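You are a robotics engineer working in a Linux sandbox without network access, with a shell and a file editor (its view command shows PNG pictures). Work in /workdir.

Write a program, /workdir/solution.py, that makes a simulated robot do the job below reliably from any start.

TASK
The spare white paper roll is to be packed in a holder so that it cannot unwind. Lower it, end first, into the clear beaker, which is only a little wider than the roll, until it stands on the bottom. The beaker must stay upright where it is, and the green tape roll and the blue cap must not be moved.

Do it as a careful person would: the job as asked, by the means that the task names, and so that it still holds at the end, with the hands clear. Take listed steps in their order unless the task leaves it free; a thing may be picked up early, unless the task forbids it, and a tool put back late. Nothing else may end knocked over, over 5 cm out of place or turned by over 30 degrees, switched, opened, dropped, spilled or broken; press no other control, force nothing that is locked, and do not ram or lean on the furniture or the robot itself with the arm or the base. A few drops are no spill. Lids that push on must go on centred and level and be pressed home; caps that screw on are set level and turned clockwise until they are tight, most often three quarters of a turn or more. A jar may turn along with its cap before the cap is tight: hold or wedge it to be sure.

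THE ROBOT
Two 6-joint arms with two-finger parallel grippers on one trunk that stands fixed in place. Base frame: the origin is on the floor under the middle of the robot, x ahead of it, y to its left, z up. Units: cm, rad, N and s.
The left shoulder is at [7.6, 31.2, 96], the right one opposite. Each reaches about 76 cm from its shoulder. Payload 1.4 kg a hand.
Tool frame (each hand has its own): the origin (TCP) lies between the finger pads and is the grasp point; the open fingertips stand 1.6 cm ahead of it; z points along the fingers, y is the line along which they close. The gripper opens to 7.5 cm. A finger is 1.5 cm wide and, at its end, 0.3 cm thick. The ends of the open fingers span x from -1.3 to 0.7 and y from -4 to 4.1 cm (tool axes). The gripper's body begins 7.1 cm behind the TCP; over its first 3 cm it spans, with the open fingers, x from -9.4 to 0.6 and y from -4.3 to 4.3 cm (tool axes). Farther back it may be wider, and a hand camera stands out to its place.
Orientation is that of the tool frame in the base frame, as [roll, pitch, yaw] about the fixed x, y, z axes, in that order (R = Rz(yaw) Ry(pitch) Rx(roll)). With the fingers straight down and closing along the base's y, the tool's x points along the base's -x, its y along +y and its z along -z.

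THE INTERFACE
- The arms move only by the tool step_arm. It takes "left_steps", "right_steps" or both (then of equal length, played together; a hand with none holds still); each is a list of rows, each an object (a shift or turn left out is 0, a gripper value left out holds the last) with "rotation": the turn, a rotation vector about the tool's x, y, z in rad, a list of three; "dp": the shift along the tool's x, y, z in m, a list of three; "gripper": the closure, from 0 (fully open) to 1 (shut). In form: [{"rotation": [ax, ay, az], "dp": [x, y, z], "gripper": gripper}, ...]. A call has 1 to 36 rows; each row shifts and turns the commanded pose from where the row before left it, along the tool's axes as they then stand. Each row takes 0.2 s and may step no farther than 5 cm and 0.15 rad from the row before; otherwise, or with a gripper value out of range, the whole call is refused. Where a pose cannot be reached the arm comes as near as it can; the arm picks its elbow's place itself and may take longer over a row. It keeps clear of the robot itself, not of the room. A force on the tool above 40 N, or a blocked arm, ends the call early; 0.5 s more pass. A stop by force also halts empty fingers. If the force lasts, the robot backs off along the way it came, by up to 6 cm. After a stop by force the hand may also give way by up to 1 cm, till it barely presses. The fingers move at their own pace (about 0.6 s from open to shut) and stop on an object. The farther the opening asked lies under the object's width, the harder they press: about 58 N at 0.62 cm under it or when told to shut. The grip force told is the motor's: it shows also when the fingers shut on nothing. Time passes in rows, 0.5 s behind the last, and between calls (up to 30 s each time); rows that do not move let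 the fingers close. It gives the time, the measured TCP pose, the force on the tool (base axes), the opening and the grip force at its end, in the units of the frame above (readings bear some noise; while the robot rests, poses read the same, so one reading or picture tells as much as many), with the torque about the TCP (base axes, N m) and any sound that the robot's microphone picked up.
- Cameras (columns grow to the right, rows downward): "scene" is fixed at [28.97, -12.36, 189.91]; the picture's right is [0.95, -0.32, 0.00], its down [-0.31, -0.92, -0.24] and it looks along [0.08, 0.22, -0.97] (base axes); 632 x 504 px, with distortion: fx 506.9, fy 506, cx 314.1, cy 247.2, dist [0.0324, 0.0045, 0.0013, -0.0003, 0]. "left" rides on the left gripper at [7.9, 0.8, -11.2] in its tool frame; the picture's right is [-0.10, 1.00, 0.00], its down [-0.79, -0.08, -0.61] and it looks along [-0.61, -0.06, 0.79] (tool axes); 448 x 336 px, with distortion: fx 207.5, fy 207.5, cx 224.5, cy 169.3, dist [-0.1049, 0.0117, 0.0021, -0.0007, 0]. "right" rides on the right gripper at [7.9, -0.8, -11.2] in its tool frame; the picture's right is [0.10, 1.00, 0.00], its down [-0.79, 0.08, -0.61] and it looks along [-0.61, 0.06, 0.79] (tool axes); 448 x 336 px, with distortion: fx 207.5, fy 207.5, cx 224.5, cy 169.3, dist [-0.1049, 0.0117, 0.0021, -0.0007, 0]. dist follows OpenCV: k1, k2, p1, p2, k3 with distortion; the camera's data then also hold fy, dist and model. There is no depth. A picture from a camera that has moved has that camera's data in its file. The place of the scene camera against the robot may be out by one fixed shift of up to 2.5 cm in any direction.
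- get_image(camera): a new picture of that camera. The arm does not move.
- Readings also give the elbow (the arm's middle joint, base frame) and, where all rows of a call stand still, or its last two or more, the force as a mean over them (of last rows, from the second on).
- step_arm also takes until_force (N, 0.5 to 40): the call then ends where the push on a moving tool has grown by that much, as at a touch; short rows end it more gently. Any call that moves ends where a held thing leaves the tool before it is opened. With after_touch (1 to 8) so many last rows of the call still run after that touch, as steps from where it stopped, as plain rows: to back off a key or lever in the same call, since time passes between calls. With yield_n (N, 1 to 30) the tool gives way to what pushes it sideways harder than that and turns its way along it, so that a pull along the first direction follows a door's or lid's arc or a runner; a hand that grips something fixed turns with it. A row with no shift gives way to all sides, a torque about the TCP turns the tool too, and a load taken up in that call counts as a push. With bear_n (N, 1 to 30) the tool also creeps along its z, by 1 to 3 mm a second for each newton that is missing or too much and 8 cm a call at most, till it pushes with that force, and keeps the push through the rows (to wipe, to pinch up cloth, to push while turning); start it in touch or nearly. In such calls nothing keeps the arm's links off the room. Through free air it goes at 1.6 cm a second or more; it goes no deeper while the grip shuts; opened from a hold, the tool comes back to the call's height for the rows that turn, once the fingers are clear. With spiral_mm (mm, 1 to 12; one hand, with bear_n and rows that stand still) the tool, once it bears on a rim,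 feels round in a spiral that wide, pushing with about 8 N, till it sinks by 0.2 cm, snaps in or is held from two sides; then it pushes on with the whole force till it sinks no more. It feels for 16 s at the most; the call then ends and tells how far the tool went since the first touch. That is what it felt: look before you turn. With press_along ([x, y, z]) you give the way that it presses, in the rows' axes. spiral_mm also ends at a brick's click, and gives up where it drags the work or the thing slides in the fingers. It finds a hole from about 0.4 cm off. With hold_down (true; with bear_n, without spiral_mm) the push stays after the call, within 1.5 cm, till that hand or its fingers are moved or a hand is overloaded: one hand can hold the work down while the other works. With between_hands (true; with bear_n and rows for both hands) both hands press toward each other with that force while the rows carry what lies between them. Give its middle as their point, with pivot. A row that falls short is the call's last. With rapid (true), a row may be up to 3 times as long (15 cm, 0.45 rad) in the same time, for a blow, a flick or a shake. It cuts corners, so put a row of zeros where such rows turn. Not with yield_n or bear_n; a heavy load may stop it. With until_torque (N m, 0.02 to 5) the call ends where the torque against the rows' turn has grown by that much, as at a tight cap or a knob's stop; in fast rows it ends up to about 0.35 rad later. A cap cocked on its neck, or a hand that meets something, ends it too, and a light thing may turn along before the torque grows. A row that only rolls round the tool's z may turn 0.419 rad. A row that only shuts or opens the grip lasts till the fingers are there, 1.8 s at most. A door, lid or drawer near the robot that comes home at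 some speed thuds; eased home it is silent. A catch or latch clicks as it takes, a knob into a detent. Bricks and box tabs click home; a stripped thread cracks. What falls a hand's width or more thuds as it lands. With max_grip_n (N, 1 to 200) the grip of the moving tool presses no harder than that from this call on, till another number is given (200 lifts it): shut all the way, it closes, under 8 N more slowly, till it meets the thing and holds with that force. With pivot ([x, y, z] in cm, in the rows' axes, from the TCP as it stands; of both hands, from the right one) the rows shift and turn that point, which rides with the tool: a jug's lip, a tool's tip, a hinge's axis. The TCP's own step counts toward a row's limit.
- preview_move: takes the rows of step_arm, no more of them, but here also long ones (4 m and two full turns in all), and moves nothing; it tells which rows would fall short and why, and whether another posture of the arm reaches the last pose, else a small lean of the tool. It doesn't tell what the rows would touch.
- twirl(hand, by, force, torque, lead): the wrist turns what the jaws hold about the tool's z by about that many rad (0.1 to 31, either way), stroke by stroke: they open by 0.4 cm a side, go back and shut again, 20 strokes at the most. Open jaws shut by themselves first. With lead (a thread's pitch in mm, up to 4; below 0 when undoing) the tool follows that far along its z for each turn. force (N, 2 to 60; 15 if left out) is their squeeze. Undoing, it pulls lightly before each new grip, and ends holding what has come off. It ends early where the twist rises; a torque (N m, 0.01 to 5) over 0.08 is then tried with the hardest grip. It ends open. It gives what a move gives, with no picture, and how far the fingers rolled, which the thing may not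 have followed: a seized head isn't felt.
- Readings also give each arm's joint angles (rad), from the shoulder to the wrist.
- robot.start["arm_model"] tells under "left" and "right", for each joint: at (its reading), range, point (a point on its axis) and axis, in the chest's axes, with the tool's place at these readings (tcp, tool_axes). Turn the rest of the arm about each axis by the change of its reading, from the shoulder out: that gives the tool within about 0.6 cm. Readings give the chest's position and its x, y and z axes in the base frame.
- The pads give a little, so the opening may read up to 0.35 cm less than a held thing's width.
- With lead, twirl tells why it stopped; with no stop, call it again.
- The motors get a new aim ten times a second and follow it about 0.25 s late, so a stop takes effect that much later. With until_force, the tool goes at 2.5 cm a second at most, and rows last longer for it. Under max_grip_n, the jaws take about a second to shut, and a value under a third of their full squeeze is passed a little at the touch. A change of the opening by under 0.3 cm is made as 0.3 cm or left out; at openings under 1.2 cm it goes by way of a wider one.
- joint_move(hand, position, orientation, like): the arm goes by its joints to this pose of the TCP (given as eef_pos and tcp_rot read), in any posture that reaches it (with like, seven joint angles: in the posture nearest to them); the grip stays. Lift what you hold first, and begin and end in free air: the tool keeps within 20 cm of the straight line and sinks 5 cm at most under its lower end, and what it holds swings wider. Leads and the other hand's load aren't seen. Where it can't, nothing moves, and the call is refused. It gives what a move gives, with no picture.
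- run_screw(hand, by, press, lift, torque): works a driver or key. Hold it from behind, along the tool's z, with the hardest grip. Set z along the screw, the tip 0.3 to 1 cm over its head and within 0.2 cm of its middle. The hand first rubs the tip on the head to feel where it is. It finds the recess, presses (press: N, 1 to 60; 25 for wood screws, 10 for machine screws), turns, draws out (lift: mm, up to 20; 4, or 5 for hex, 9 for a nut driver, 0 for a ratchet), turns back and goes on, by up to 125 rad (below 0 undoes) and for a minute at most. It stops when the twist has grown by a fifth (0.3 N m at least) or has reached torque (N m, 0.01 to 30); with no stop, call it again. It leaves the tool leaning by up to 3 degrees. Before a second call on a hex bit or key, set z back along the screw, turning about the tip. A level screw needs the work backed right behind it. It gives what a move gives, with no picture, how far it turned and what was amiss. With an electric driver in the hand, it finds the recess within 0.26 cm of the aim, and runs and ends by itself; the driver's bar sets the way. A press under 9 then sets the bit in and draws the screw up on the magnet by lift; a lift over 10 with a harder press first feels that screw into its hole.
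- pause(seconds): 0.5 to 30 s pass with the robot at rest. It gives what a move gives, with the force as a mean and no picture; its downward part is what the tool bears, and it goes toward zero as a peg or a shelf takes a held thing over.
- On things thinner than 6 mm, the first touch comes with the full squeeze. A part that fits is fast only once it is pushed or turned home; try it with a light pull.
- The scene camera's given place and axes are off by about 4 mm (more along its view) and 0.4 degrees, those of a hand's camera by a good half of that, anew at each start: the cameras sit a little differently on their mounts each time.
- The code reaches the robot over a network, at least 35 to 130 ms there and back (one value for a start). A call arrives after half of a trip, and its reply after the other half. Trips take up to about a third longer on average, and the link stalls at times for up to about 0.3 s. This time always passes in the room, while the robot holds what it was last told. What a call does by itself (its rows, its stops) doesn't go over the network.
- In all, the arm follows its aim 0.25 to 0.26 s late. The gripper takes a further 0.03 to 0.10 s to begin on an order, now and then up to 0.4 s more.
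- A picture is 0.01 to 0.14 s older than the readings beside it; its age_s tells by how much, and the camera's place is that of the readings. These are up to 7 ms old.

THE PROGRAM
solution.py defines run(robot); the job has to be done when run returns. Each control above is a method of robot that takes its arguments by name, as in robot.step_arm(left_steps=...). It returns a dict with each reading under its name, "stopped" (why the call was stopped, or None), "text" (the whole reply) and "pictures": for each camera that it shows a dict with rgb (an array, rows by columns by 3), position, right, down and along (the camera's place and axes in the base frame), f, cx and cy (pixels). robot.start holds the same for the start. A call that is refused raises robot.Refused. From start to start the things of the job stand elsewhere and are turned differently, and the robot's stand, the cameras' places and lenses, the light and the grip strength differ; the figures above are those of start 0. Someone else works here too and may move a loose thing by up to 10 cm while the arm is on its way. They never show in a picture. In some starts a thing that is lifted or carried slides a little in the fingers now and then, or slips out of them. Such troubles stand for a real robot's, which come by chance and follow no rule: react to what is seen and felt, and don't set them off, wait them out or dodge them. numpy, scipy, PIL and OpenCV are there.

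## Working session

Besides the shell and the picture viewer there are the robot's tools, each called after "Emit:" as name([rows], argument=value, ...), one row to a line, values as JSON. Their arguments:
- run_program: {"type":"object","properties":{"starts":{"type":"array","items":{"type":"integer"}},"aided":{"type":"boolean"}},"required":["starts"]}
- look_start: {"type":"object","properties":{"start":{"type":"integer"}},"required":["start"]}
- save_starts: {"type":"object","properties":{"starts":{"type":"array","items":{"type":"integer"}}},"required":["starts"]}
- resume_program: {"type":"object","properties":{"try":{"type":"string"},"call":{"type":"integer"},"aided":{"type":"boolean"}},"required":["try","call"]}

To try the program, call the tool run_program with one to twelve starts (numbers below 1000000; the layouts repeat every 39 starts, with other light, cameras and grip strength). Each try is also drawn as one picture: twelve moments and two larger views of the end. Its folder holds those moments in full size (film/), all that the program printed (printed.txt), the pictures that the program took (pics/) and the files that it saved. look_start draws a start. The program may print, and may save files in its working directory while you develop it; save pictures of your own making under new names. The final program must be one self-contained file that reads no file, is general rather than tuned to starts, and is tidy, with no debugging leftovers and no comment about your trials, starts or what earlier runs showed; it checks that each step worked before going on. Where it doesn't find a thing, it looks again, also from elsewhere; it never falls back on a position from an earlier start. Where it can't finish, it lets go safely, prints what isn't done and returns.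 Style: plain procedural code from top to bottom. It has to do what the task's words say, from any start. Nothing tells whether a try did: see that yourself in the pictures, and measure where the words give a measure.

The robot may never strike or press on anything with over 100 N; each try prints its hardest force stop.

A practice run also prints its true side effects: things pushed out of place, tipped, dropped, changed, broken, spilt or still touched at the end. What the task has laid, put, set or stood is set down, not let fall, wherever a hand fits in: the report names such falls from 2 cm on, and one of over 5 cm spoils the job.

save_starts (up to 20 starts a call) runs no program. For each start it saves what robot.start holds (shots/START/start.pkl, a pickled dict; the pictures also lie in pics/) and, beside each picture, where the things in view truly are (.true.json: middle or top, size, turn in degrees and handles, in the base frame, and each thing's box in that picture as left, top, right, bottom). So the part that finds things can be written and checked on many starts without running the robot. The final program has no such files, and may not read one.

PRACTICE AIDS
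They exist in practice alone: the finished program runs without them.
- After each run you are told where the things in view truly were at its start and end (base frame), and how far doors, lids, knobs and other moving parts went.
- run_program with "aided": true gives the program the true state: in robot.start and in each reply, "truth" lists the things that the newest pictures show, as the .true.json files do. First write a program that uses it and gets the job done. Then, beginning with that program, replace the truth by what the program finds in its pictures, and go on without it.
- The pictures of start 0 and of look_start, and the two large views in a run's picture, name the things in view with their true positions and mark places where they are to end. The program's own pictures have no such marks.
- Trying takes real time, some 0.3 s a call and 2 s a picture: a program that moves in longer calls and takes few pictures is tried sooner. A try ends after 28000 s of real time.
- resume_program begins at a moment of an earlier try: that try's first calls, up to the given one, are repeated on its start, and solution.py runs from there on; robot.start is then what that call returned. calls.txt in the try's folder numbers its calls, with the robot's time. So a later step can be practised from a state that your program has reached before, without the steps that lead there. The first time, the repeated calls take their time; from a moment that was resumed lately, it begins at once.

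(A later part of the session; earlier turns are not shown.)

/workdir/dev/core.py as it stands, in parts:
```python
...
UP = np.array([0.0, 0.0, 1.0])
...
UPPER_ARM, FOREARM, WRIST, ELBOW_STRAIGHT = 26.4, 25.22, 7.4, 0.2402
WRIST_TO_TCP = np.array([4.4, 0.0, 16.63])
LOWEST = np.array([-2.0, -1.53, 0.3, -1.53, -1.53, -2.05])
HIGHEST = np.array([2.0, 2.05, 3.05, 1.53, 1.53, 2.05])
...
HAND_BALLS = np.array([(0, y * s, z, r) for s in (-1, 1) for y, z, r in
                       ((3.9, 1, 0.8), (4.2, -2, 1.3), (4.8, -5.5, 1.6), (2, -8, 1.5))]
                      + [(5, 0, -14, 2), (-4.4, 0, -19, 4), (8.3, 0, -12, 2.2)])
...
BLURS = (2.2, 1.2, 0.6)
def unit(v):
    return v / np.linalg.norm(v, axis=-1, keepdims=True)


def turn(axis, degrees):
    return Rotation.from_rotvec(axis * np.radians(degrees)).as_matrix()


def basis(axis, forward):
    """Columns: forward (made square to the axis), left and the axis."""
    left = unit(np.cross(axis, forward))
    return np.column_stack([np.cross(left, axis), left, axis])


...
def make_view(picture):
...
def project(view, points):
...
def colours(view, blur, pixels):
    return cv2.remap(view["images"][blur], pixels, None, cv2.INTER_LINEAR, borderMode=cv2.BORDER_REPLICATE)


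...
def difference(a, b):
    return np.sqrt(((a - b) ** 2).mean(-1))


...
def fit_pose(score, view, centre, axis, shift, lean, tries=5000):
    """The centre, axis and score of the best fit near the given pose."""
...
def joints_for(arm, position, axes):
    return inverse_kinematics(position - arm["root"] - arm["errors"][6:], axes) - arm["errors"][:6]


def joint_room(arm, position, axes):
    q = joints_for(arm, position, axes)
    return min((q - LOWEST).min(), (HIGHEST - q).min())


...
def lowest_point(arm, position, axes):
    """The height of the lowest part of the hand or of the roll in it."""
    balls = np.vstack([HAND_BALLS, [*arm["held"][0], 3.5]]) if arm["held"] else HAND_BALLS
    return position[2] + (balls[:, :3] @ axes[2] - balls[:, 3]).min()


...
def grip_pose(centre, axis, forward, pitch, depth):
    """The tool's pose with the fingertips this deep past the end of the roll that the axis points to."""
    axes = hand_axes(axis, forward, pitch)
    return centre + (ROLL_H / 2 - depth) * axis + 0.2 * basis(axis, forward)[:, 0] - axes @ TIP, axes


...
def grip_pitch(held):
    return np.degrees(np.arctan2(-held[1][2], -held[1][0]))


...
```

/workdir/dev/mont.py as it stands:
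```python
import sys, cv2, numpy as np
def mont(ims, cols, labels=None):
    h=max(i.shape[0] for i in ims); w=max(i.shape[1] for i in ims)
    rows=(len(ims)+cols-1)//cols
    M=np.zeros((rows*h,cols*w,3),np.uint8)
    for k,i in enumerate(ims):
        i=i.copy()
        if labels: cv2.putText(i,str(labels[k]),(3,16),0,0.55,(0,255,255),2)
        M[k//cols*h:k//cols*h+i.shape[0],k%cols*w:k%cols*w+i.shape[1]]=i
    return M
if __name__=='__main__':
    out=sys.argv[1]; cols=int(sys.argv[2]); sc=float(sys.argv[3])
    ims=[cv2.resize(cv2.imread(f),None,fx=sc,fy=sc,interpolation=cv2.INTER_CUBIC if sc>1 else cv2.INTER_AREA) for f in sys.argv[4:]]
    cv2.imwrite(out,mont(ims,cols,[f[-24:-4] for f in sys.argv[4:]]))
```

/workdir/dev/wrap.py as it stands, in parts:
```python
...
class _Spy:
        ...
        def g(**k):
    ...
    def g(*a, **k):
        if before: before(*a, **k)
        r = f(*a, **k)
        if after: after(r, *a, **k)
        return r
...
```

```bash
cd /workdir; grep -hE "beak s=1\.[0-4]" runs/01[34]*/out.txt | cut -c1-150; grep -lE "beak s=1\.04" runs/01[34]*/out.txt; grep -E "fit#(8|9|10|19|20|21) " runs/014_start7/out.txt | cut -c1-170; python3 dev/show.py '014_start7:9,20' '014_start20:13' '014_start14:20' '013_start12:20' '014_start1:36' '014_start3:20' '014_start0:13' -f
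```

```text
  fit#6 left beak s=1.39 at [50.46 13.93 99.83] moved [-0.33 -0.18  0.33] daxis [-0.01  0.02 -0.  ] err [-1.09 -0.04  0.33]
  fit#36 right beak s=1.09 at [67.99 -7.96 99.55] moved [-0.12 -0.07  0.05] daxis [-0.01  0.   -0.  ] err [-1.3   0.02  0.05]
  fit#20 right beak s=1.07 at [ 79.8  -10.09  99.8 ] moved [0.5 0.1 0.3] daxis [ 0.  0. -0.] err [-0.42 -1.31  0.3 ]
  fit#20 right beak s=1.18 at [69.07  3.33 99.37] moved [ 0.37  0.24 -0.13] daxis [ 0.01 -0.01 -0.  ] err [-0.42 -0.15 -0.13]
  fit#20 right beak s=1.20 at [66.03 -3.8  99.51] moved [-0.03 -0.12  0.01] daxis [-0. -0. -0.] err [-0.34 -0.79  0.01]
  fit#16 right beak s=1.04 at [59.37 -3.89 98.19] moved [ 1.42 -0.95 -1.31] daxis [ 0.19 -0.01 -0.02] err [ 0.97 -0.92 -1.31]
  fit#31 right beak s=1.48 at [57.59 -2.92 99.24] moved [-0.41  0.04 -0.26] daxis [-0.01 -0.   -0.  ] err [-0.81  0.04 -0.26]
  fit#6 left beak s=1.42 at [49.39  2.75 99.66] moved [-0.19  0.01  0.16] daxis [-0.03 -0.01 -0.  ] err [0.18 0.03 0.16]
runs/014_start7/out.txt
  fit#8 left roll s=1.45 at [69.15 15.76 92.92] moved [0.12 0.02 0.07] daxis [ 0. -0. -0.] err [-0.35 -0.14  0.09]
  fit#9 left roll s=0.80 at [68.94 15.83 92.98] moved [-0.12  0.06  0.13] daxis [ 0.02  0.   -0.  ] err [-0.56 -0.07  0.15]
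  fit#10 left roll s=0.72 at [69.13 15.74 92.94] moved [ 0.08 -0.03  0.09] daxis [ 0.06 -0.02 -0.  ] err [-0.37 -0.16  0.01]
  fit#19 left roll s=1.31 at [69.15 15.03 92.84] moved [ 0.09  0.05 -0.01] daxis [-0.01  0.   -0.  ] err [-0.35 -0.17  0.01]
  fit#20 left roll s=0.74 at [68.95 15.01 92.95] moved [-0.13  0.01  0.1 ] daxis [-0.01  0.01 -0.  ] err [-0.55 -0.19  0.12]
  fit#21 left roll s=0.68 at [69.   15.   92.81] moved [-0.06  0.   -0.04] daxis [-0.  0. -0.] err [-0.5  -0.2  -0.12]
```

View /workdir/dev/m.png

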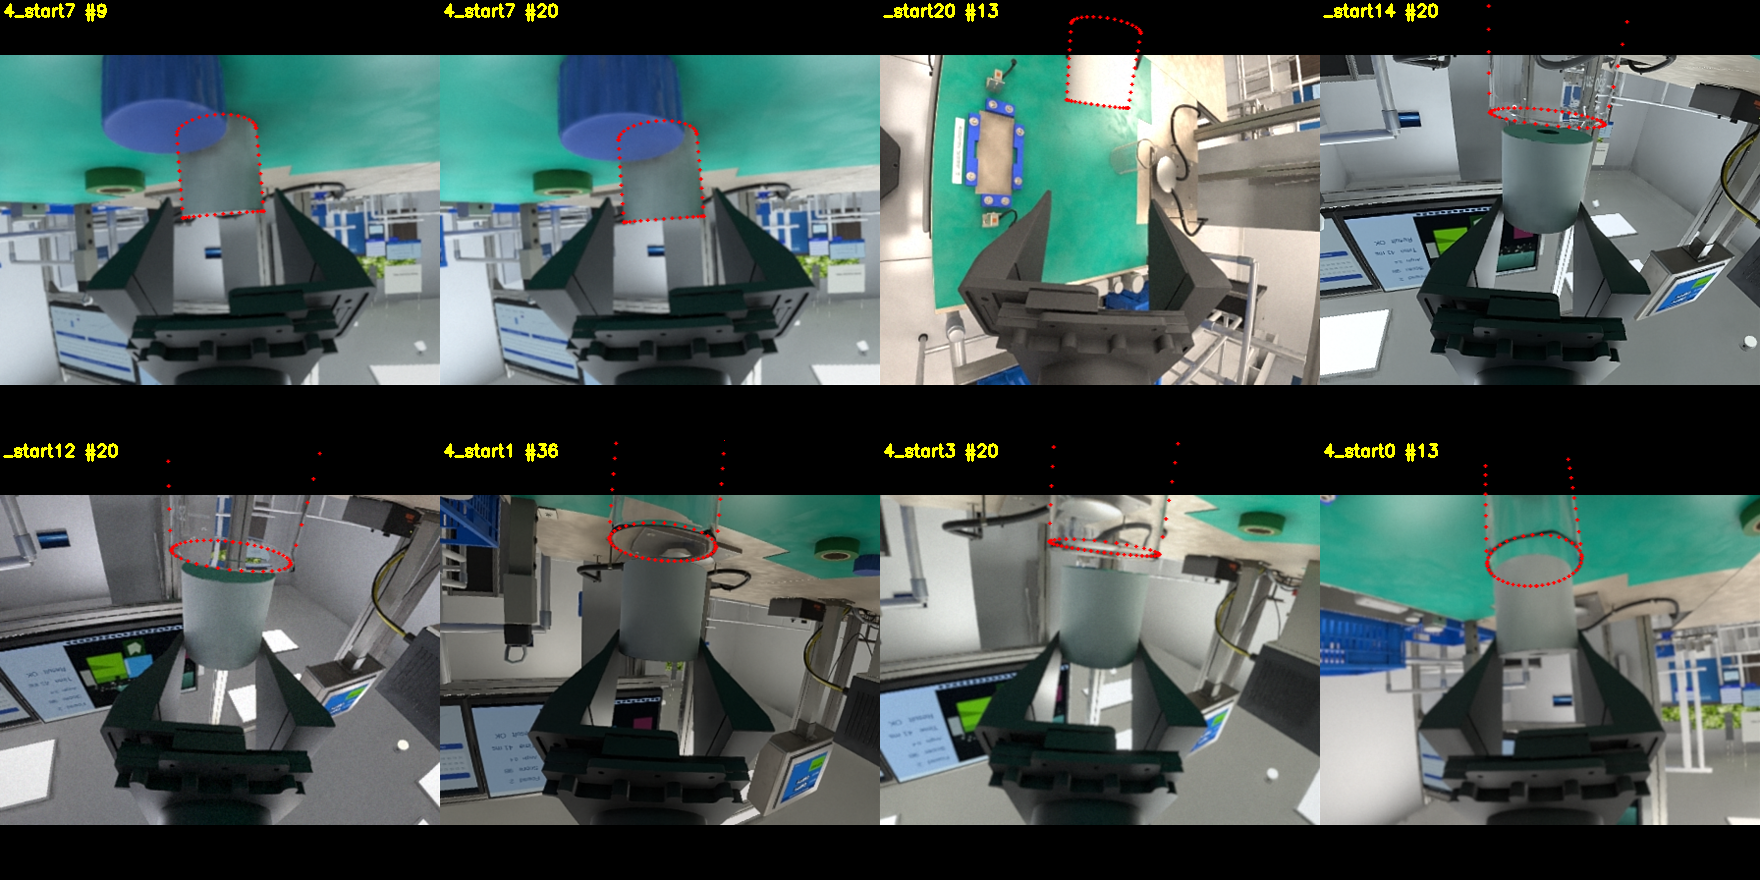

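```bash
cd /workdir; grep -h "plan" runs/01[34]*/out.txt | cut -c1-100; cat > dev/q4.py <<'E'
import sys,pickle,glob,json;sys.path.insert(0,'dev')
from core import *
from mont import mont
ims=[];lab=[]
for s in (0,1,7,13,20,25,28,35):
    v=make_view(pickle.load(open(f'shots/{s}/start.pkl','rb'))['pictures']['scene'])
    x,y=np.meshgrid(np.arange(95,30,-.25),np.arange(58,-42,-.25),indexing='ij')
    px=project(v,np.stack([x,y,np.full(x.shape,90.)],-1))
    im=colours(v,.6,px);g=colours(v,1.2,px)
    e=np.sqrt(sum((np.gradient(g,axis=k)**2).mean(-1) for k in(0,1)))*4/(g.mean(-1)+20)
    ims+=[im[...,::-1].clip(0,255).astype(np.uint8),cv2.applyColorMap((e*600).clip(0,255).astype(np.uint8),cv2.COLORMAP_JET)];lab+=[str(s),'']
cv2.imwrite('dev/m.png',mont(ims,4,lab))
E
python3 dev/q4.py
```

```text
  plan ((array([ 0.96, -0.29,  0.  ]), 50, 2.5), False)
  plan ((array([1.  , 0.08, 0.  ]), 42, np.float64(1.6115384615384678)), True)
  plan ((array([ 0.93, -0.36,  0.  ]), 50, 2.5), False)
  plan ((array([ 1.  , -0.06,  0.  ]), 42, np.float64(1.4500000000000055)), True)
  plan ((array([ 0.97, -0.26,  0.  ]), 41, 2.2), False)
  plan ((array([ 0.96, -0.26,  0.  ]), 41, 2.2), False)
  plan ((array([ 0.96, -0.26,  0.  ]), 41, 2.2), False)
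  plan ((array([ 0.99, -0.11,  0.  ]), 42, np.float64(1.4500000000000055)), True)
  plan ((array([ 0.98, -0.18,  0.  ]), 50, 2.5), False)
  plan ((array([ 0.93, -0.37,  0.  ]), 50, 2.5), False)
  plan ((array([ 0.93, -0.36,  0.  ]), 38, np.float64(1.429411764705888)), True)
  plan ((array([ 0.93, -0.36,  0.  ]), 38, np.float64(1.429411764705888)), True)
  plan ((array([1., 0., 0.]), 50, 2.5), False)
  plan ((array([ 0.95, -0.3 ,  0.  ]), 50, 2.5), False)
  plan ((array([ 0.99, -0.12,  0.  ]), 50, 2.5), False)
  plan ((array([ 0.98, -0.22,  0.  ]), 38, np.float64(1.429411764705888)), True)
  plan ((array([ 0.97, -0.23,  0.  ]), 37, 1.7), False)
  plan ((array([1.  , 0.09, 0.  ]), 42, np.float64(1.4500000000000055)), True)
  plan ((array([ 0.97, -0.26,  0.  ]), 50, 2.5), False)
```

View /workdir/dev/m.png

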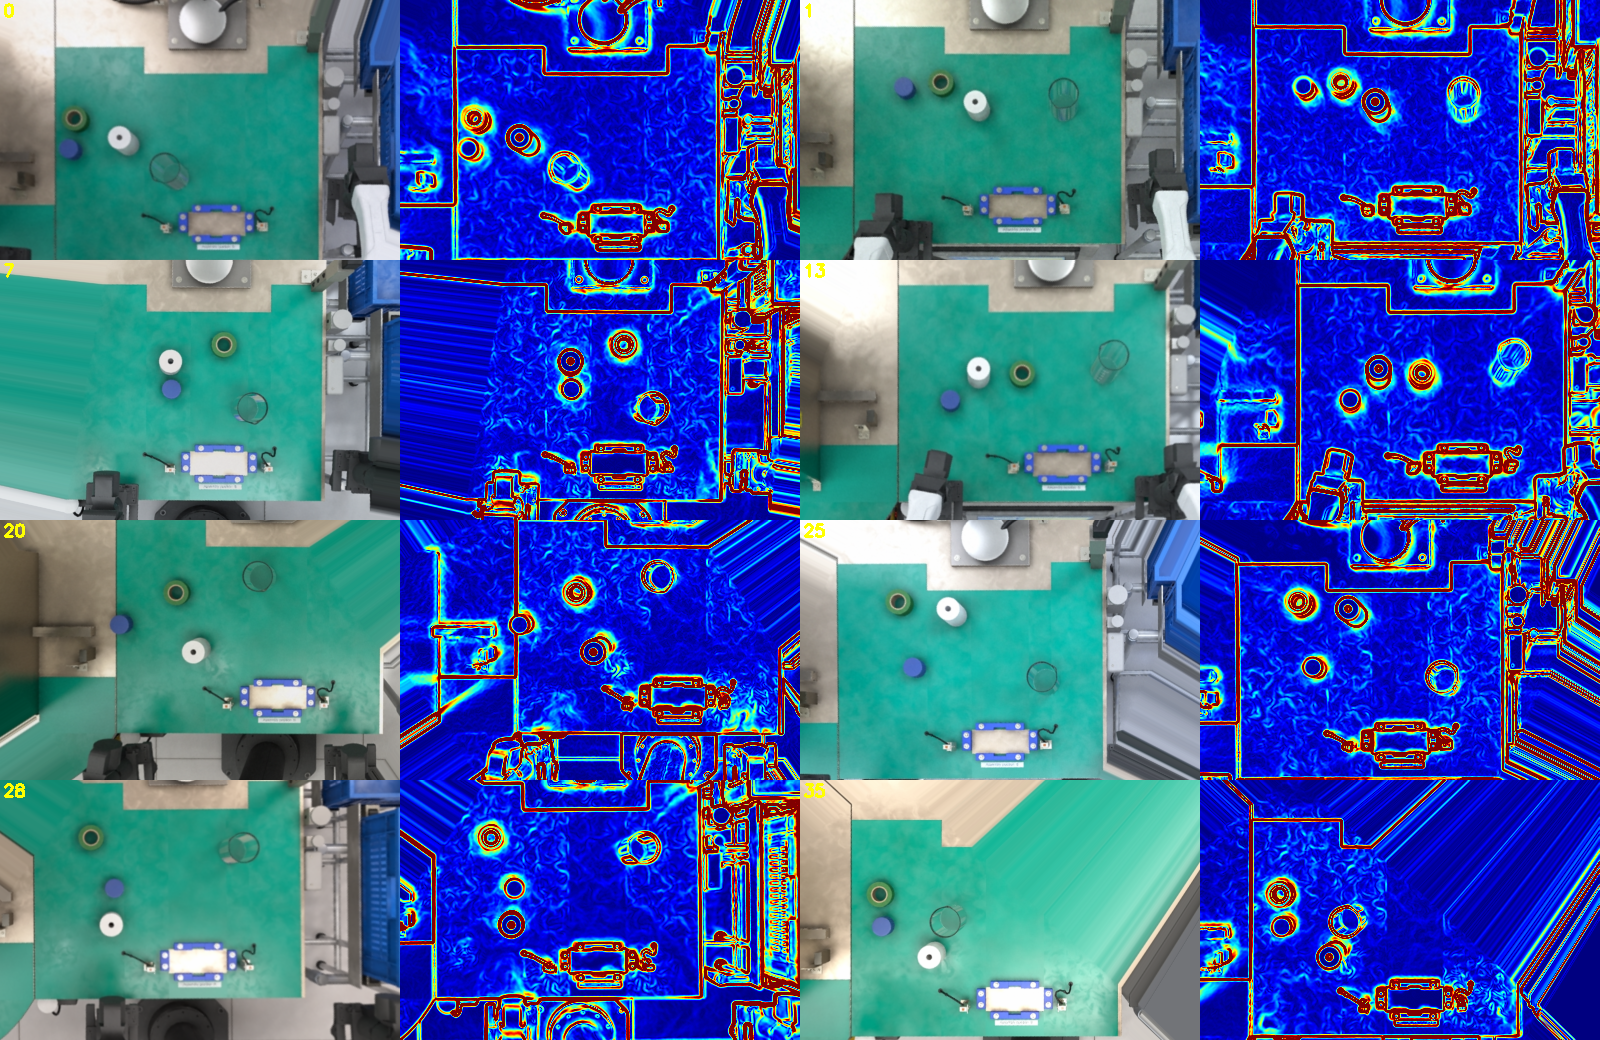

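```bash
cd /workdir; cat > dev/q5.py <<'E'
import sys,pickle,glob,json;sys.path.insert(0,'dev')
from core import *
np.set_printoptions(precision=2,suppress=True,linewidth=200)
def clutter(view,spots,radius):
    disc=np.array([(x,y,0) for x in np.linspace(-1,1,15) for y in np.linspace(-1,1,15) if x*x+y*y<=1])*radius
    c=colours(view,BLURS[1],project(view,spots[:,None]+disc));m=np.median(c,axis=1,keepdims=True)
    return difference(c,m).max(1)/(m.mean((1,2))+20)
B=[];O=[]
for s in range(39):
    T=json.load(open(glob.glob(f'shots/{s}/pics/*scene.true.json')[0]));T=T if isinstance(T,list) else T.get('things',T);d={t['name']:np.array(t['centre']) for t in T if 'centre' in t}
    v=make_view(pickle.load(open(f'shots/{s}/start.pkl','rb'))['pictures']['scene'])
    off=fit_pose(roll_score,v,d['paper roll']*[1,1,0]+92.85*UP,UP,[3,3,.01],.001,3000)[0]-d['paper roll'];off[2]=0
    out=f'{s}'
    for nm,side,back in(('lab beaker',1,13),('lab beaker',-1,13),('paper roll',1,14.5)):
        r=d[nm][:2]-[6,30*side];p=d[nm][:2]-back*unit(r)
        dist=min(np.linalg.norm(d[k][:2]-p) for k in('cap','insulating tape') if k in d)
        out+=' | %s%d reach %.0f near %.1f clutter %.2f'%(nm[-4:],side,np.linalg.norm(r),dist,clutter(v,np.array([[*p,91.]])+off,4)[0])
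    print(out)
    rng=np.random.default_rng(s);P=np.column_stack([rng.uniform(52,72,200),rng.uniform(-15,35,200),np.full(200,91.)])
    D=np.min([np.linalg.norm(P[:,:2]-d[k][:2],axis=1) for k in d],0);c=clutter(v,P+off,4);B+=list(c[D>11])
    for k in('cap','insulating tape'):
        if k in d:
            a=rng.uniform(0,6.3,20);O+=list(clutter(v,d[k]*[1,1,0]+91*UP+off+np.column_stack([np.cos(a),np.sin(a),0*a])*rng.uniform(0,5,(20,1)),4))
print('bare',np.percentile(B,[50,90,95,99]),'obj',np.percentile(O,[0,1,5,50]))
E
python3 dev/q5.py; python3 dev/show.py '014_start7:14,15,16,17' '014_start0:5,6' '014_start8:5,6' -f
```

```text
0 | aker1 reach 48 near 28.7 clutter 0.75 | aker-1 reach 63 near 38.4 clutter 0.45 | roll1 reach 54 near 18.2 clutter 0.08
1 | aker1 reach 74 near 29.1 clutter 0.06 | aker-1 reach 67 near 39.1 clutter 0.10 | roll1 reach 65 near 21.0 clutter 0.09
2 | aker1 reach 65 near 29.6 clutter 0.52 | aker-1 reach 66 near 41.5 clutter 0.13 | roll1 reach 50 near 19.2 clutter 0.85
3 | aker1 reach 69 near 23.5 clutter 0.08 | aker-1 reach 72 near 34.5 clutter 0.06 | roll1 reach 47 near 24.1 clutter 0.68
4 | aker1 reach 51 near 29.8 clutter 0.85 | aker-1 reach 67 near 34.0 clutter 0.83 | roll1 reach 51 near 19.6 clutter 0.09
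5 | aker1 reach 66 near 23.2 clutter 0.29 | aker-1 reach 63 near 34.4 clutter 0.12 | roll1 reach 55 near 21.6 clutter 0.60
6 | aker1 reach 69 near 27.3 clutter 0.08 | aker-1 reach 66 near 36.4 clutter 0.09 | roll1 reach 52 near 26.2 clutter 0.55
7 | aker1 reach 62 near 19.6 clutter 0.51 | aker-1 reach 59 near 29.5 clutter 0.64 | roll1 reach 65 near 8.4 clutter 0.09
8 | aker1 reach 51 near 23.8 clutter 0.48 | aker-1 reach 54 near 33.9 clutter 0.11 | roll1 reach 46 near 16.5 clutter 0.12
9 | aker1 reach 65 near 21.4 clutter 0.18 | aker-1 reach 67 near 32.2 clutter 0.10 | roll1 reach 57 near 17.7 clutter 0.42
10 | aker1 reach 55 near 34.2 clutter 0.42 | aker-1 reach 50 near 42.5 clutter 0.08 | roll1 reach 47 near 20.7 clutter 0.53
11 | aker1 reach 77 near 23.9 clutter 0.07 | aker-1 reach 68 near 33.0 clutter 0.14 | roll1 reach 62 near 17.5 clutter 0.09
12 | aker1 reach 80 near 14.8 clutter 0.10 | aker-1 reach 77 near 22.3 clutter 0.12 | roll1 reach 57 near 26.1 clutter 0.12
13 | aker1 reach 78 near 15.7 clutter 0.06 | aker-1 reach 63 near 25.9 clutter 0.09 | roll1 reach 62 near 8.4 clutter 0.14
14 | aker1 reach 84 near 24.1 clutter 0.06 | aker-1 reach 77 near 33.7 clutter 0.08 | roll1 reach 55 near 23.0 clutter 0.11
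15 | aker1 reach 66 near 19.5 clutter 0.61 | aker-1 reach 69 near 28.3 clutter 0.07 | roll1 reach 53 near 23.8 clutter 0.63
16 | aker1 reach 71 near 37.5 clutter 0.08 | aker-1 reach 66 near 48.7 clutter 0.09 | roll1 reach 55 near 21.9 clutter 0.08
17 | aker1 reach 56 near 14.3 clutter 0.58 | aker-1 reach 65 near 26.7 clutter 0.17 | roll1 reach 53 near 6.9 clutter 0.72
18 | aker1 reach 71 near 17.0 clutter 0.20 | aker-1 reach 72 near 27.7 clutter 0.08 | roll1 reach 51 near 23.4 clutter 0.81
19 | aker1 reach 66 near 24.4 clutter 0.07 | aker-1 reach 71 near 32.1 clutter 0.10 | roll1 reach 60 near 19.4 clutter 0.09
20 | aker1 reach 83 near 17.4 clutter 0.13 | aker-1 reach 77 near 26.7 clutter 0.08 | roll1 reach 60 near 24.2 clutter 0.29
21 | aker1 reach 77 near 21.8 clutter 0.07 | aker-1 reach 65 near 29.4 clutter 0.10 | roll1 reach 57 near 25.8 clutter 0.51
22 | aker1 reach 78 near 26.6 clutter 0.06 | aker-1 reach 75 near 36.2 clutter 0.09 | roll1 reach 60 near 24.8 clutter 0.08
23 | aker1 reach 58 near 38.9 clutter 0.48 | aker-1 reach 56 near 51.4 clutter 0.76 | roll1 reach 51 near 25.5 clutter 0.54
24 | aker1 reach 47 near 31.5 clutter 0.80 | aker-1 reach 65 near 37.5 clutter 0.42 | roll1 reach 54 near 17.2 clutter 0.10
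25 | aker1 reach 59 near 29.3 clutter 0.67 | aker-1 reach 55 near 41.9 clutter 0.27 | roll1 reach 66 near 7.8 clutter 0.17
26 | aker1 reach 58 near 32.3 clutter 0.75 | aker-1 reach 66 near 38.0 clutter 0.73 | roll1 reach 57 near 25.4 clutter 0.53
27 | aker1 reach 62 near 16.6 clutter 0.25 | aker-1 reach 64 near 23.9 clutter 0.11 | roll1 reach 52 near 18.2 clutter 0.83
28 | aker1 reach 77 near 24.7 clutter 0.05 | aker-1 reach 77 near 34.7 clutter 0.10 | roll1 reach 53 near 23.2 clutter 0.49
29 | aker1 reach 64 near 31.2 clutter 0.58 | aker-1 reach 58 near 43.8 clutter 0.50 | roll1 reach 55 near 16.1 clutter 0.76
30 | aker1 reach 75 near 29.0 clutter 0.05 | aker-1 reach 72 near 39.6 clutter 0.09 | roll1 reach 60 near 14.5 clutter 0.09
31 | aker1 reach 55 near 27.1 clutter 0.46 | aker-1 reach 51 near 39.4 clutter 0.11 | roll1 reach 59 near 16.8 clutter 0.62
32 | aker1 reach 66 near 21.7 clutter 0.82 | aker-1 reach 56 near 33.9 clutter 0.72 | roll1 reach 50 near 21.6 clutter 0.40
33 | aker1 reach 61 near 32.5 clutter 0.62 | aker-1 reach 65 near 40.9 clutter 0.53 | roll1 reach 58 near 20.0 clutter 0.59
34 | aker1 reach 67 near 30.9 clutter 0.09 | aker-1 reach 61 near 43.0 clutter 0.11 | roll1 reach 54 near 18.2 clutter 0.81
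35 | aker1 reach 55 near 18.0 clutter 0.54 | aker-1 reach 73 near 26.9 clutter 0.06 | roll1 reach 46 near 23.6 clutter 0.08
36 | aker1 reach 50 near 30.5 clutter 0.66 | aker-1 reach 66 near 37.2 clutter 0.55 | roll1 reach 58 near 19.9 clutter 0.58
37 | aker1 reach 77 near 34.3 clutter 0.05 | aker-1 reach 64 near 45.1 clutter 0.09 | roll1 reach 48 near 23.9 clutter 0.17
38 | aker1 reach 63 near 29.6 clutter 0.64 | aker-1 reach 65 near 41.6 clutter 0.56 | roll1 reach 51 near 22.7 clutter 0.78
bare [0.09 0.55 0.67 0.79] obj [0.19 0.27 0.3  0.47]
```

View /workdir/dev/m.png

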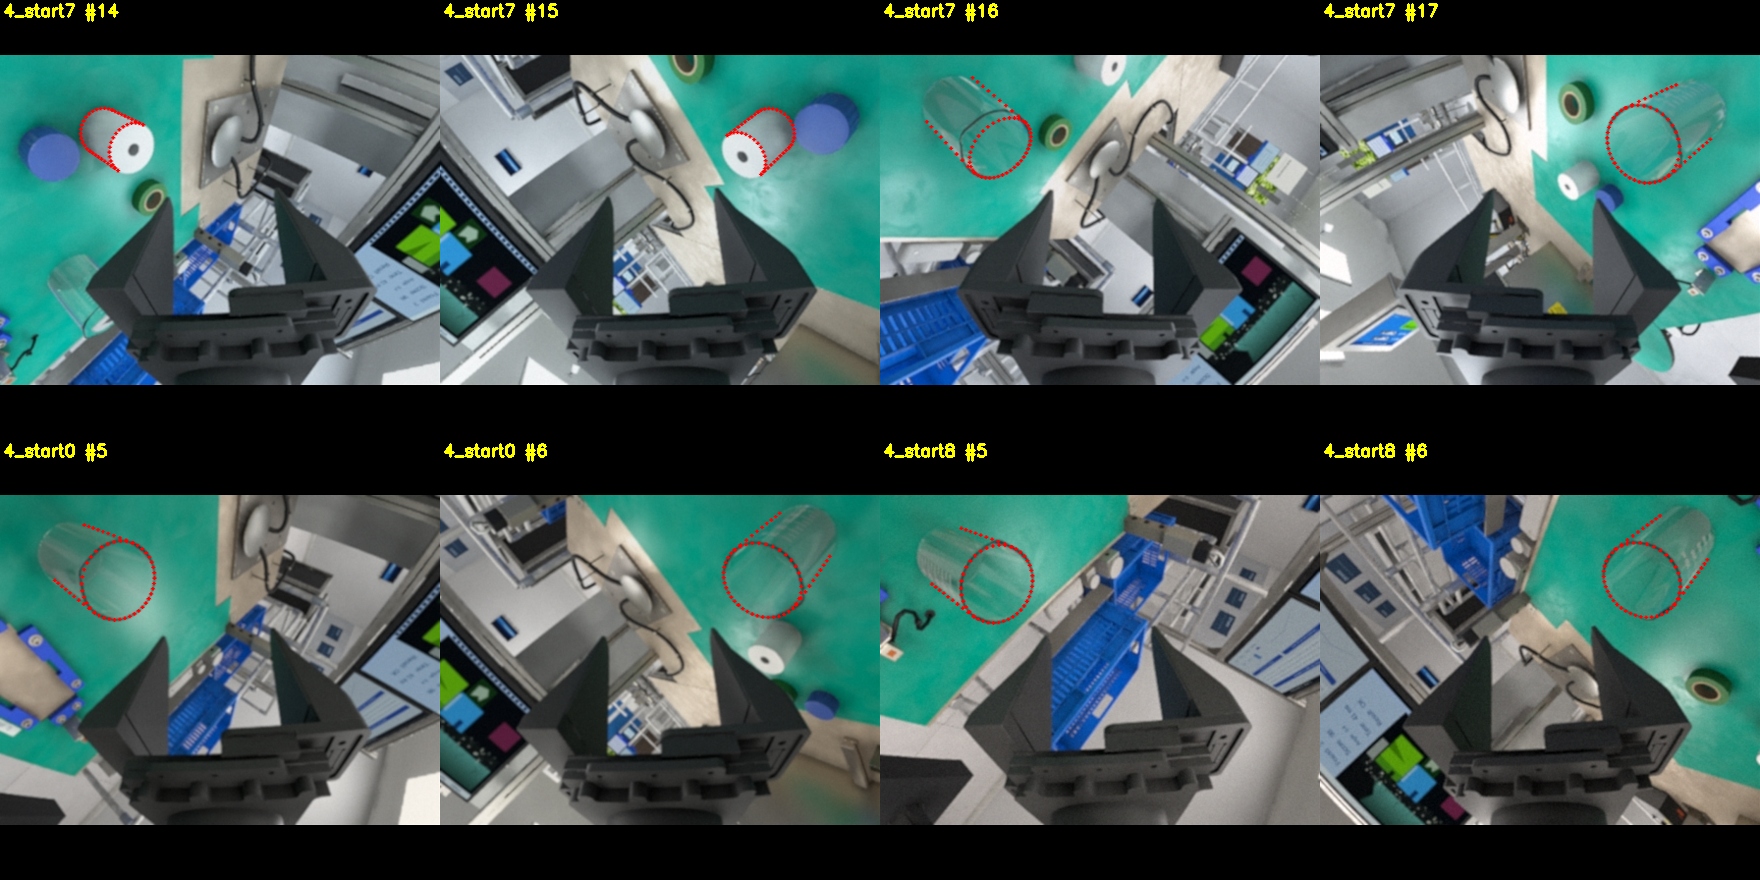

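```bash
cd /workdir; cat > dev/q6.py <<'E'
import sys;sys.path.insert(0,'dev')
from core import *
np.set_printoptions(precision=2,suppress=True,linewidth=200)
G={"root":np.array([6,30,96.]),"errors":np.zeros(9),"held":None};T={"root":np.array([6,-30,96.]),"errors":np.zeros(9),"held":None}
centre,axis,forward=np.array([53,-10,117.]),unit(np.array([.27,-.82,-.5])),np.array([.49,.57,-.66])
def balls(p,a):return p+HAND_BALLS[:,:3]@a.T
def gap(A,B):return (np.linalg.norm(balls(*A)[:,None]-balls(*B),axis=-1)-HAND_BALLS[:,3]-HAND_BALLS[:,3,None]).min()
for al in (2,15,25,40,50,-20,-30,-40,-50):
    p,a=grip_pose(np.zeros(3),UP,np.array([1.,0,0]),al,(1.2 if al<30 else 2.5) if al>0 else 3.1);held=(-a.T@p,a.T@UP*np.sign(al))
    out=[]
    for az in range(-180,180,20):
        ax=basis(-axis,turn(axis,az)@-forward)@basis(held[1],UP).T;pos=centre-ax@held[0]
        g=min(gap((pos,ax),grip_pose(centre,axis,forward,tp,1.2)) for tp in(2,20,40))
        r=joint_room(G,pos,ax)
        if r>.1:out.append('%d:%.2f/%.1f/%.0f'%(az,r,g,lowest_point(G,pos,ax)))
    print(al,round(grip_pitch(held)),' '.join(out))
for tp,d in((2,1),(10,1.2),(20,1.2),(30,1.2),(40,1.2),(40,2.2),(50,2.4)):
    p,a=grip_pose(centre,axis,forward,tp,d)
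    print(tp,[round(joint_room(T,p-s*a[:,2],a),2) for s in(0,3,6,12)],joints_for(T,p,a),lowest_point(T,p,a))
E
python3 dev/q6.py; grep -h "settle" runs/01[34]*/out.txt | sed 's/.*\] \(\[[0-9., ]*\]\) first.*q3 \([0-9.]*\).*/\1 \2/' | python3 -c "
import sys,numpy as np
R=[(eval(l[:l.index(']')+1]),float(l.split()[-1])) for l in sys.stdin if l[0]=='[']
print(len(R),np.bincount([len(r[0]) for r in R]))
print(sorted([(max(r[0][1:]),r[0],r[1]) for r in R if len(r[0])>1])[::-1][:14])
print(sorted([(r[0][0],r[1]) for r in R])[::-1][:14])"
```

```text
2 2 -120:0.41/1.9/110 -100:0.27/1.9/106
15 15 -140:0.27/2.0/114 -120:0.65/3.2/111 -100:0.63/3.3/107 -80:0.26/2.9/104
25 25 -140:0.41/2.2/114 -120:0.85/3.2/113 -100:0.90/3.9/108 -80:0.52/3.4/105 -60:0.27/3.1/102
40 40 -140:0.40/1.7/113 -120:0.92/2.0/113 -100:1.20/2.8/110 -80:0.93/2.9/106 -60:0.71/2.1/104 -40:0.58/1.7/103 -20:0.51/1.9/104 0:0.24/1.8/106
50 50 -140:0.34/1.7/113 -120:0.82/1.9/113 -100:1.05/2.7/111 -80:1.16/3.0/108 -60:1.04/2.2/106 -40:0.78/1.7/105 -20:0.52/1.9/106 0:0.29/1.8/108
-20 160 
-30 150 
-40 140 
-50 130 -140:0.23/1.1/113 -120:0.10/1.8/113
2 [np.float64(0.31), np.float64(0.35), np.float64(0.23), np.float64(-0.21)] [0.09 0.42 0.95 1.08 0.58 1.74] 113.06711809130877
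10 [np.float64(0.32), np.float64(0.37), np.float64(0.3), np.float64(-0.05)] [0.06 0.43 1.01 0.99 0.74 1.73] 113.07330852199898
20 [np.float64(0.33), np.float64(0.41), np.float64(0.36), np.float64(-0.05)] [0.03 0.46 1.07 0.89 0.93 1.72] 112.9558452469253
30 [np.float64(0.32), np.float64(0.37), np.float64(0.34), np.float64(-0.25)] [0.   0.51 1.12 0.77 1.12 1.73] 112.84181592937821
40 [np.float64(0.24), np.float64(0.19), np.float64(0.16), np.float64(-0.63)] [-0.    0.55  1.18  0.58  1.29  1.81] 111.84886003893304
40 [np.float64(0.2), np.float64(0.2), np.float64(0.17), np.float64(-0.57)] [0.02 0.53 1.2  0.54 1.28 1.85] 112.35003919709739
50 [np.float64(-0.2), np.float64(0.03), np.float64(0.0), np.float64(-1.4)] [ 0.02  0.55  1.37 -0.05  1.43  2.25] 109.39756579576328
211 [  0 158  28  10   6   9]
[(0.87, [1.14, 0.87, 0.44], 0.43), (0.76, [0.9, 0.76, 0.48, 0.2], 0.41), (0.63, [0.77, 0.63, 0.48, 0.23], 0.71), (0.57, [0.49, 0.54, 0.57, 0.49, 0.4], 1.31), (0.55, [0.21, 0.5, 0.55, 0.08], 0.68), (0.5, [0.55, 0.5, 0.19], 0.49), (0.49, [0.47, 0.49, 0.37], 0.5), (0.44, [0.66, 0.44], 0.81), (0.44, [0.6, 0.44, 0.07], 0.83), (0.42, [0.59, 0.38, 0.28, 0.42, 0.24], 0.68), (0.4, [0.27, 0.4, 0.24, 0.28, 0.24], 1.09), (0.38, [0.44, 0.38, 0.33, 0.24, 0.11], 0.64), (0.38, [0.22, 0.38, 0.25], 0.64), (0.35, [0.9, 0.3, 0.35, 0.1], 1.01)]
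[(1.14, 0.43), (1.03, 0.4), (0.9, 1.01), (0.9, 0.41), (0.8, 0.87), (0.77, 0.71), (0.7, 0.81), (0.67, 0.68), (0.66, 0.81), (0.64, 0.88), (0.64, 0.8), (0.6, 0.83), (0.59, 0.68), (0.57, 0.68)]
```

```bash
cd /workdir; cat > dev/q7.py <<'E'
import sys;sys.path.insert(0,'dev')
from core import *
from scipy.optimize import differential_evolution
np.set_printoptions(precision=2,suppress=True,linewidth=200)
RG,RT=np.array([6,30,96.]),np.array([6,-30,96.])
def room(root,P,A):
    w=P-root-A@WRIST_TO_TCP;sw=np.arctan2(w[:,1],w[:,0]);c,s=np.cos(sw),np.sin(sw)
    L=A.copy();L[:,0]=c[:,None]*A[:,0]+s[:,None]*A[:,1];L[:,1]=-s[:,None]*A[:,0]+c[:,None]*A[:,1]
    h=np.pi/2+np.arctan2(-L[:,2,2],L[:,0,2]);U=np.stack([np.cos(h),0*h,-np.sin(h)],1)
    out,up=np.hypot(w[:,0],w[:,1])-2-WRIST*np.sin(h),w[:,2]-WRIST*np.cos(h)
    b=np.arccos(np.clip((out**2+up**2-UPPER_ARM**2-FOREARM**2)/(2*UPPER_ARM*FOREARM),-1,1))
    sh=np.arctan2(out,up)-np.arctan2(FOREARM*np.sin(b),UPPER_ARM+FOREARM*np.cos(b));el=b+ELBOW_STRAIGHT
    q=np.stack([sw,sh,el,h-sh-el,np.arcsin(np.clip(L[:,1,2],-1,1)),np.arctan2(-(U*L[:,:,1]).sum(1),(U*L[:,:,0]).sum(1))],1)
    return np.minimum(q-LOWEST-[0,0,.35,0,0,0],HIGHEST-q).min(1)
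def balls(P,A):return P[:,None]+np.einsum('nij,kj->nki',A,HAND_BALLS[:,:3])
X=np.array([1.,0,0]);AZ=np.arange(-180,180,15)
# in the roll's frame: free end +z, taker's forward +x
TK=[grip_pose(np.zeros(3),UP,X,tp,d) for tp,d in((2,1),(20,1.2),(40,1.2),(40,2.2))]
TP=np.array([p-s*a[:,2]+o*UP for p,a in TK for s,o in((0,0),(6,0),(6,5))]);TA=np.array([a for p,a in TK for _ in range(3)])
def giver(al):
    p,a=grip_pose(np.zeros(3),UP,X,al,(1.2 if al<30 else 2.5) if al>0 else 3.1);held=(-a.T@p,a.T@UP*np.sign(al))
    A=np.array([basis(-UP,turn(UP,az)@-X)@basis(held[1],UP).T for az in AZ]);P=-A@held[0]
    g=(np.linalg.norm(balls(P,A)[:,None,:,None]-balls(TP,TA)[None,:,None],axis=-1)-HAND_BALLS[:,3]-HAND_BALLS[:,3,None]).min((1,2,3))
    return P,A,g
def run(als,show=None):
    GV=[giver(a) for a in als]
    def f(x,pr=False):
        R=Rotation.from_euler('ZYZ',x[3:]).as_matrix();c=x[:3]
        t=room(RT,c+TP@R.T,R@TA);low=(balls(c+TP@R.T,R@TA)[...,2]-HAND_BALLS[:,3]).min()
        best=[]
        for al,(P,A,g) in zip(als,GV):
            lo=(balls(c+P@R.T,R@A)[...,2]-HAND_BALLS[:,3]).min(1)
            r=np.minimum(np.minimum(room(RG,c+P@R.T,R@A),(g-1.0)*.6),(lo-101)*.15);best.append(r.max())
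            if pr:print('  ',al,' '.join('%d:%.2f/%.1f'%(a,v,k) for a,v,k in zip(AZ,r,g) if v>.2))
        if pr:print('centre',c,'axis',R[:,2],'forward',R[:,0],'taker',t,'low',low)
        return -min(t.min(),min(best),(low-101)*.15)+.002*(c[2]-110)
    for seed in range(2):
        r=differential_evolution(f,[(38,62),(-25,25),(106,130),(-np.pi,np.pi),(0,np.pi),(-np.pi,np.pi)],seed=seed,maxiter=150,popsize=20,tol=1e-3,polish=False);print(als,-r.fun);f(r.x,True)
if sys.argv[1]=='a':run([2,25,40,50,-20,-35,-50])
else:run([2,25,40,50]);run([-20,-35,-50])
E
python3 dev/q7.py a > /tmp/a.txt & python3 dev/q7.py b > /tmp/b.txt; wait; cat /tmp/a.txt /tmp/b.txt
```

```text
[2, 25, 40, 50, -20, -35, -50] 0.3516642133996026
   2 105:0.36/2.0 120:0.30/2.1 135:0.25/1.7
   25 105:0.47/3.8 120:0.42/3.3 135:0.32/2.3
   40 105:0.54/2.7 120:0.43/2.2 135:0.29/1.9
   50 105:0.36/2.6 120:0.35/2.1 135:0.24/1.9
   -20 105:0.39/1.7
   -35 105:0.50/2.5 120:0.46/1.8
   -50 105:0.42/2.7 120:0.45/1.9 135:0.20/1.3
centre [ 48.18  24.98 113.2 ] axis [ 0.12 -0.97  0.22] forward [0.94 0.19 0.29] taker [0.58 0.38 0.36 0.78 0.64 0.64 0.67 0.84 0.83 0.63 0.84 0.83] low 103.38893112526118
[2, 25, 40, 50, -20, -35, -50] 0.3516064563470878
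   2 105:0.36/2.0 120:0.30/2.1 135:0.25/1.7
   25 105:0.48/3.8 120:0.41/3.3 135:0.32/2.3
   40 105:0.54/2.7 120:0.42/2.2 135:0.29/1.9
   50 105:0.36/2.6 120:0.35/2.1 135:0.24/1.9
   -20 105:0.39/1.7
   -35 105:0.50/2.5 120:0.46/1.8
   -50 105:0.42/2.7 120:0.45/1.9 135:0.20/1.3
centre [ 48.84  24.97 113.41] axis [ 0.12 -0.97  0.22] forward [0.94 0.19 0.3 ] taker [0.59 0.38 0.36 0.75 0.64 0.63 0.64 0.84 0.84 0.6  0.84 0.84] low 103.39422164792579
[2, 25, 40, 50] 0.47479382295568584
   2 120:0.48/2.1 135:0.39/1.7
   25 120:0.48/3.3 135:0.63/2.3
   40 120:0.45/2.2 135:0.53/1.9 150:0.42/1.7
   50 120:0.35/2.1 135:0.48/1.9 150:0.38/1.6
centre [ 50.68  24.87 113.42] axis [ 0.05 -1.   -0.02] forward [0.98 0.05 0.19] taker [0.48 0.51 0.48 0.63 0.63 0.56 0.59 0.59 0.58 0.59 0.59 0.58] low 104.21748220364081
[2, 25, 40, 50] 0.3955366205724338
   2 -135:0.39/1.7
   25 -135:0.47/2.3 -120:0.27/3.3
   40 -150:0.42/1.7 -135:0.48/1.9 -120:0.33/2.2
   50 -150:0.38/1.6 -135:0.51/1.9 -120:0.39/2.1
centre [ 54.44 -19.53 109.72] axis [ 0.07 -0.98 -0.18] forward [ 0.72  0.17 -0.68] taker [0.4  0.42 0.53 0.48 0.57 0.68 0.52 0.45 0.4  0.53 0.46 0.41] low 105.6249028182778
[-20, -35, -50] 0.3966209625916688
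   -20 105:0.39/1.7
   -35 75:0.38/1.6 90:0.60/2.0 105:0.78/2.5 120:0.46/1.8
   -50 75:0.29/1.8 90:0.35/2.5 105:0.38/2.7 120:0.39/1.9 135:0.20/1.3
centre [ 38.07   5.77 107.4 ] axis [ 0.69 -0.67  0.26] forward [ 0.7   0.54 -0.47] taker [0.76 0.76 0.84 0.85 0.9  0.91 0.73 0.64 0.4  0.75 0.68 0.46] low 103.6355729375463
[-20, -35, -50] 0.39651809805081645
   -20 105:0.39/1.7
   -35 75:0.38/1.6 90:0.60/2.0 105:0.82/2.5 120:0.46/1.8
   -50 75:0.31/1.8 90:0.36/2.5 105:0.39/2.7 120:0.40/1.9 135:0.20/1.3
centre [ 38.33   5.45 107.45] axis [ 0.71 -0.66  0.26] forward [ 0.69  0.58 -0.43] taker [0.78 0.79 0.86 0.88 0.93 0.89 0.69 0.62 0.4  0.71 0.63 0.46] low 103.61455218227674
```

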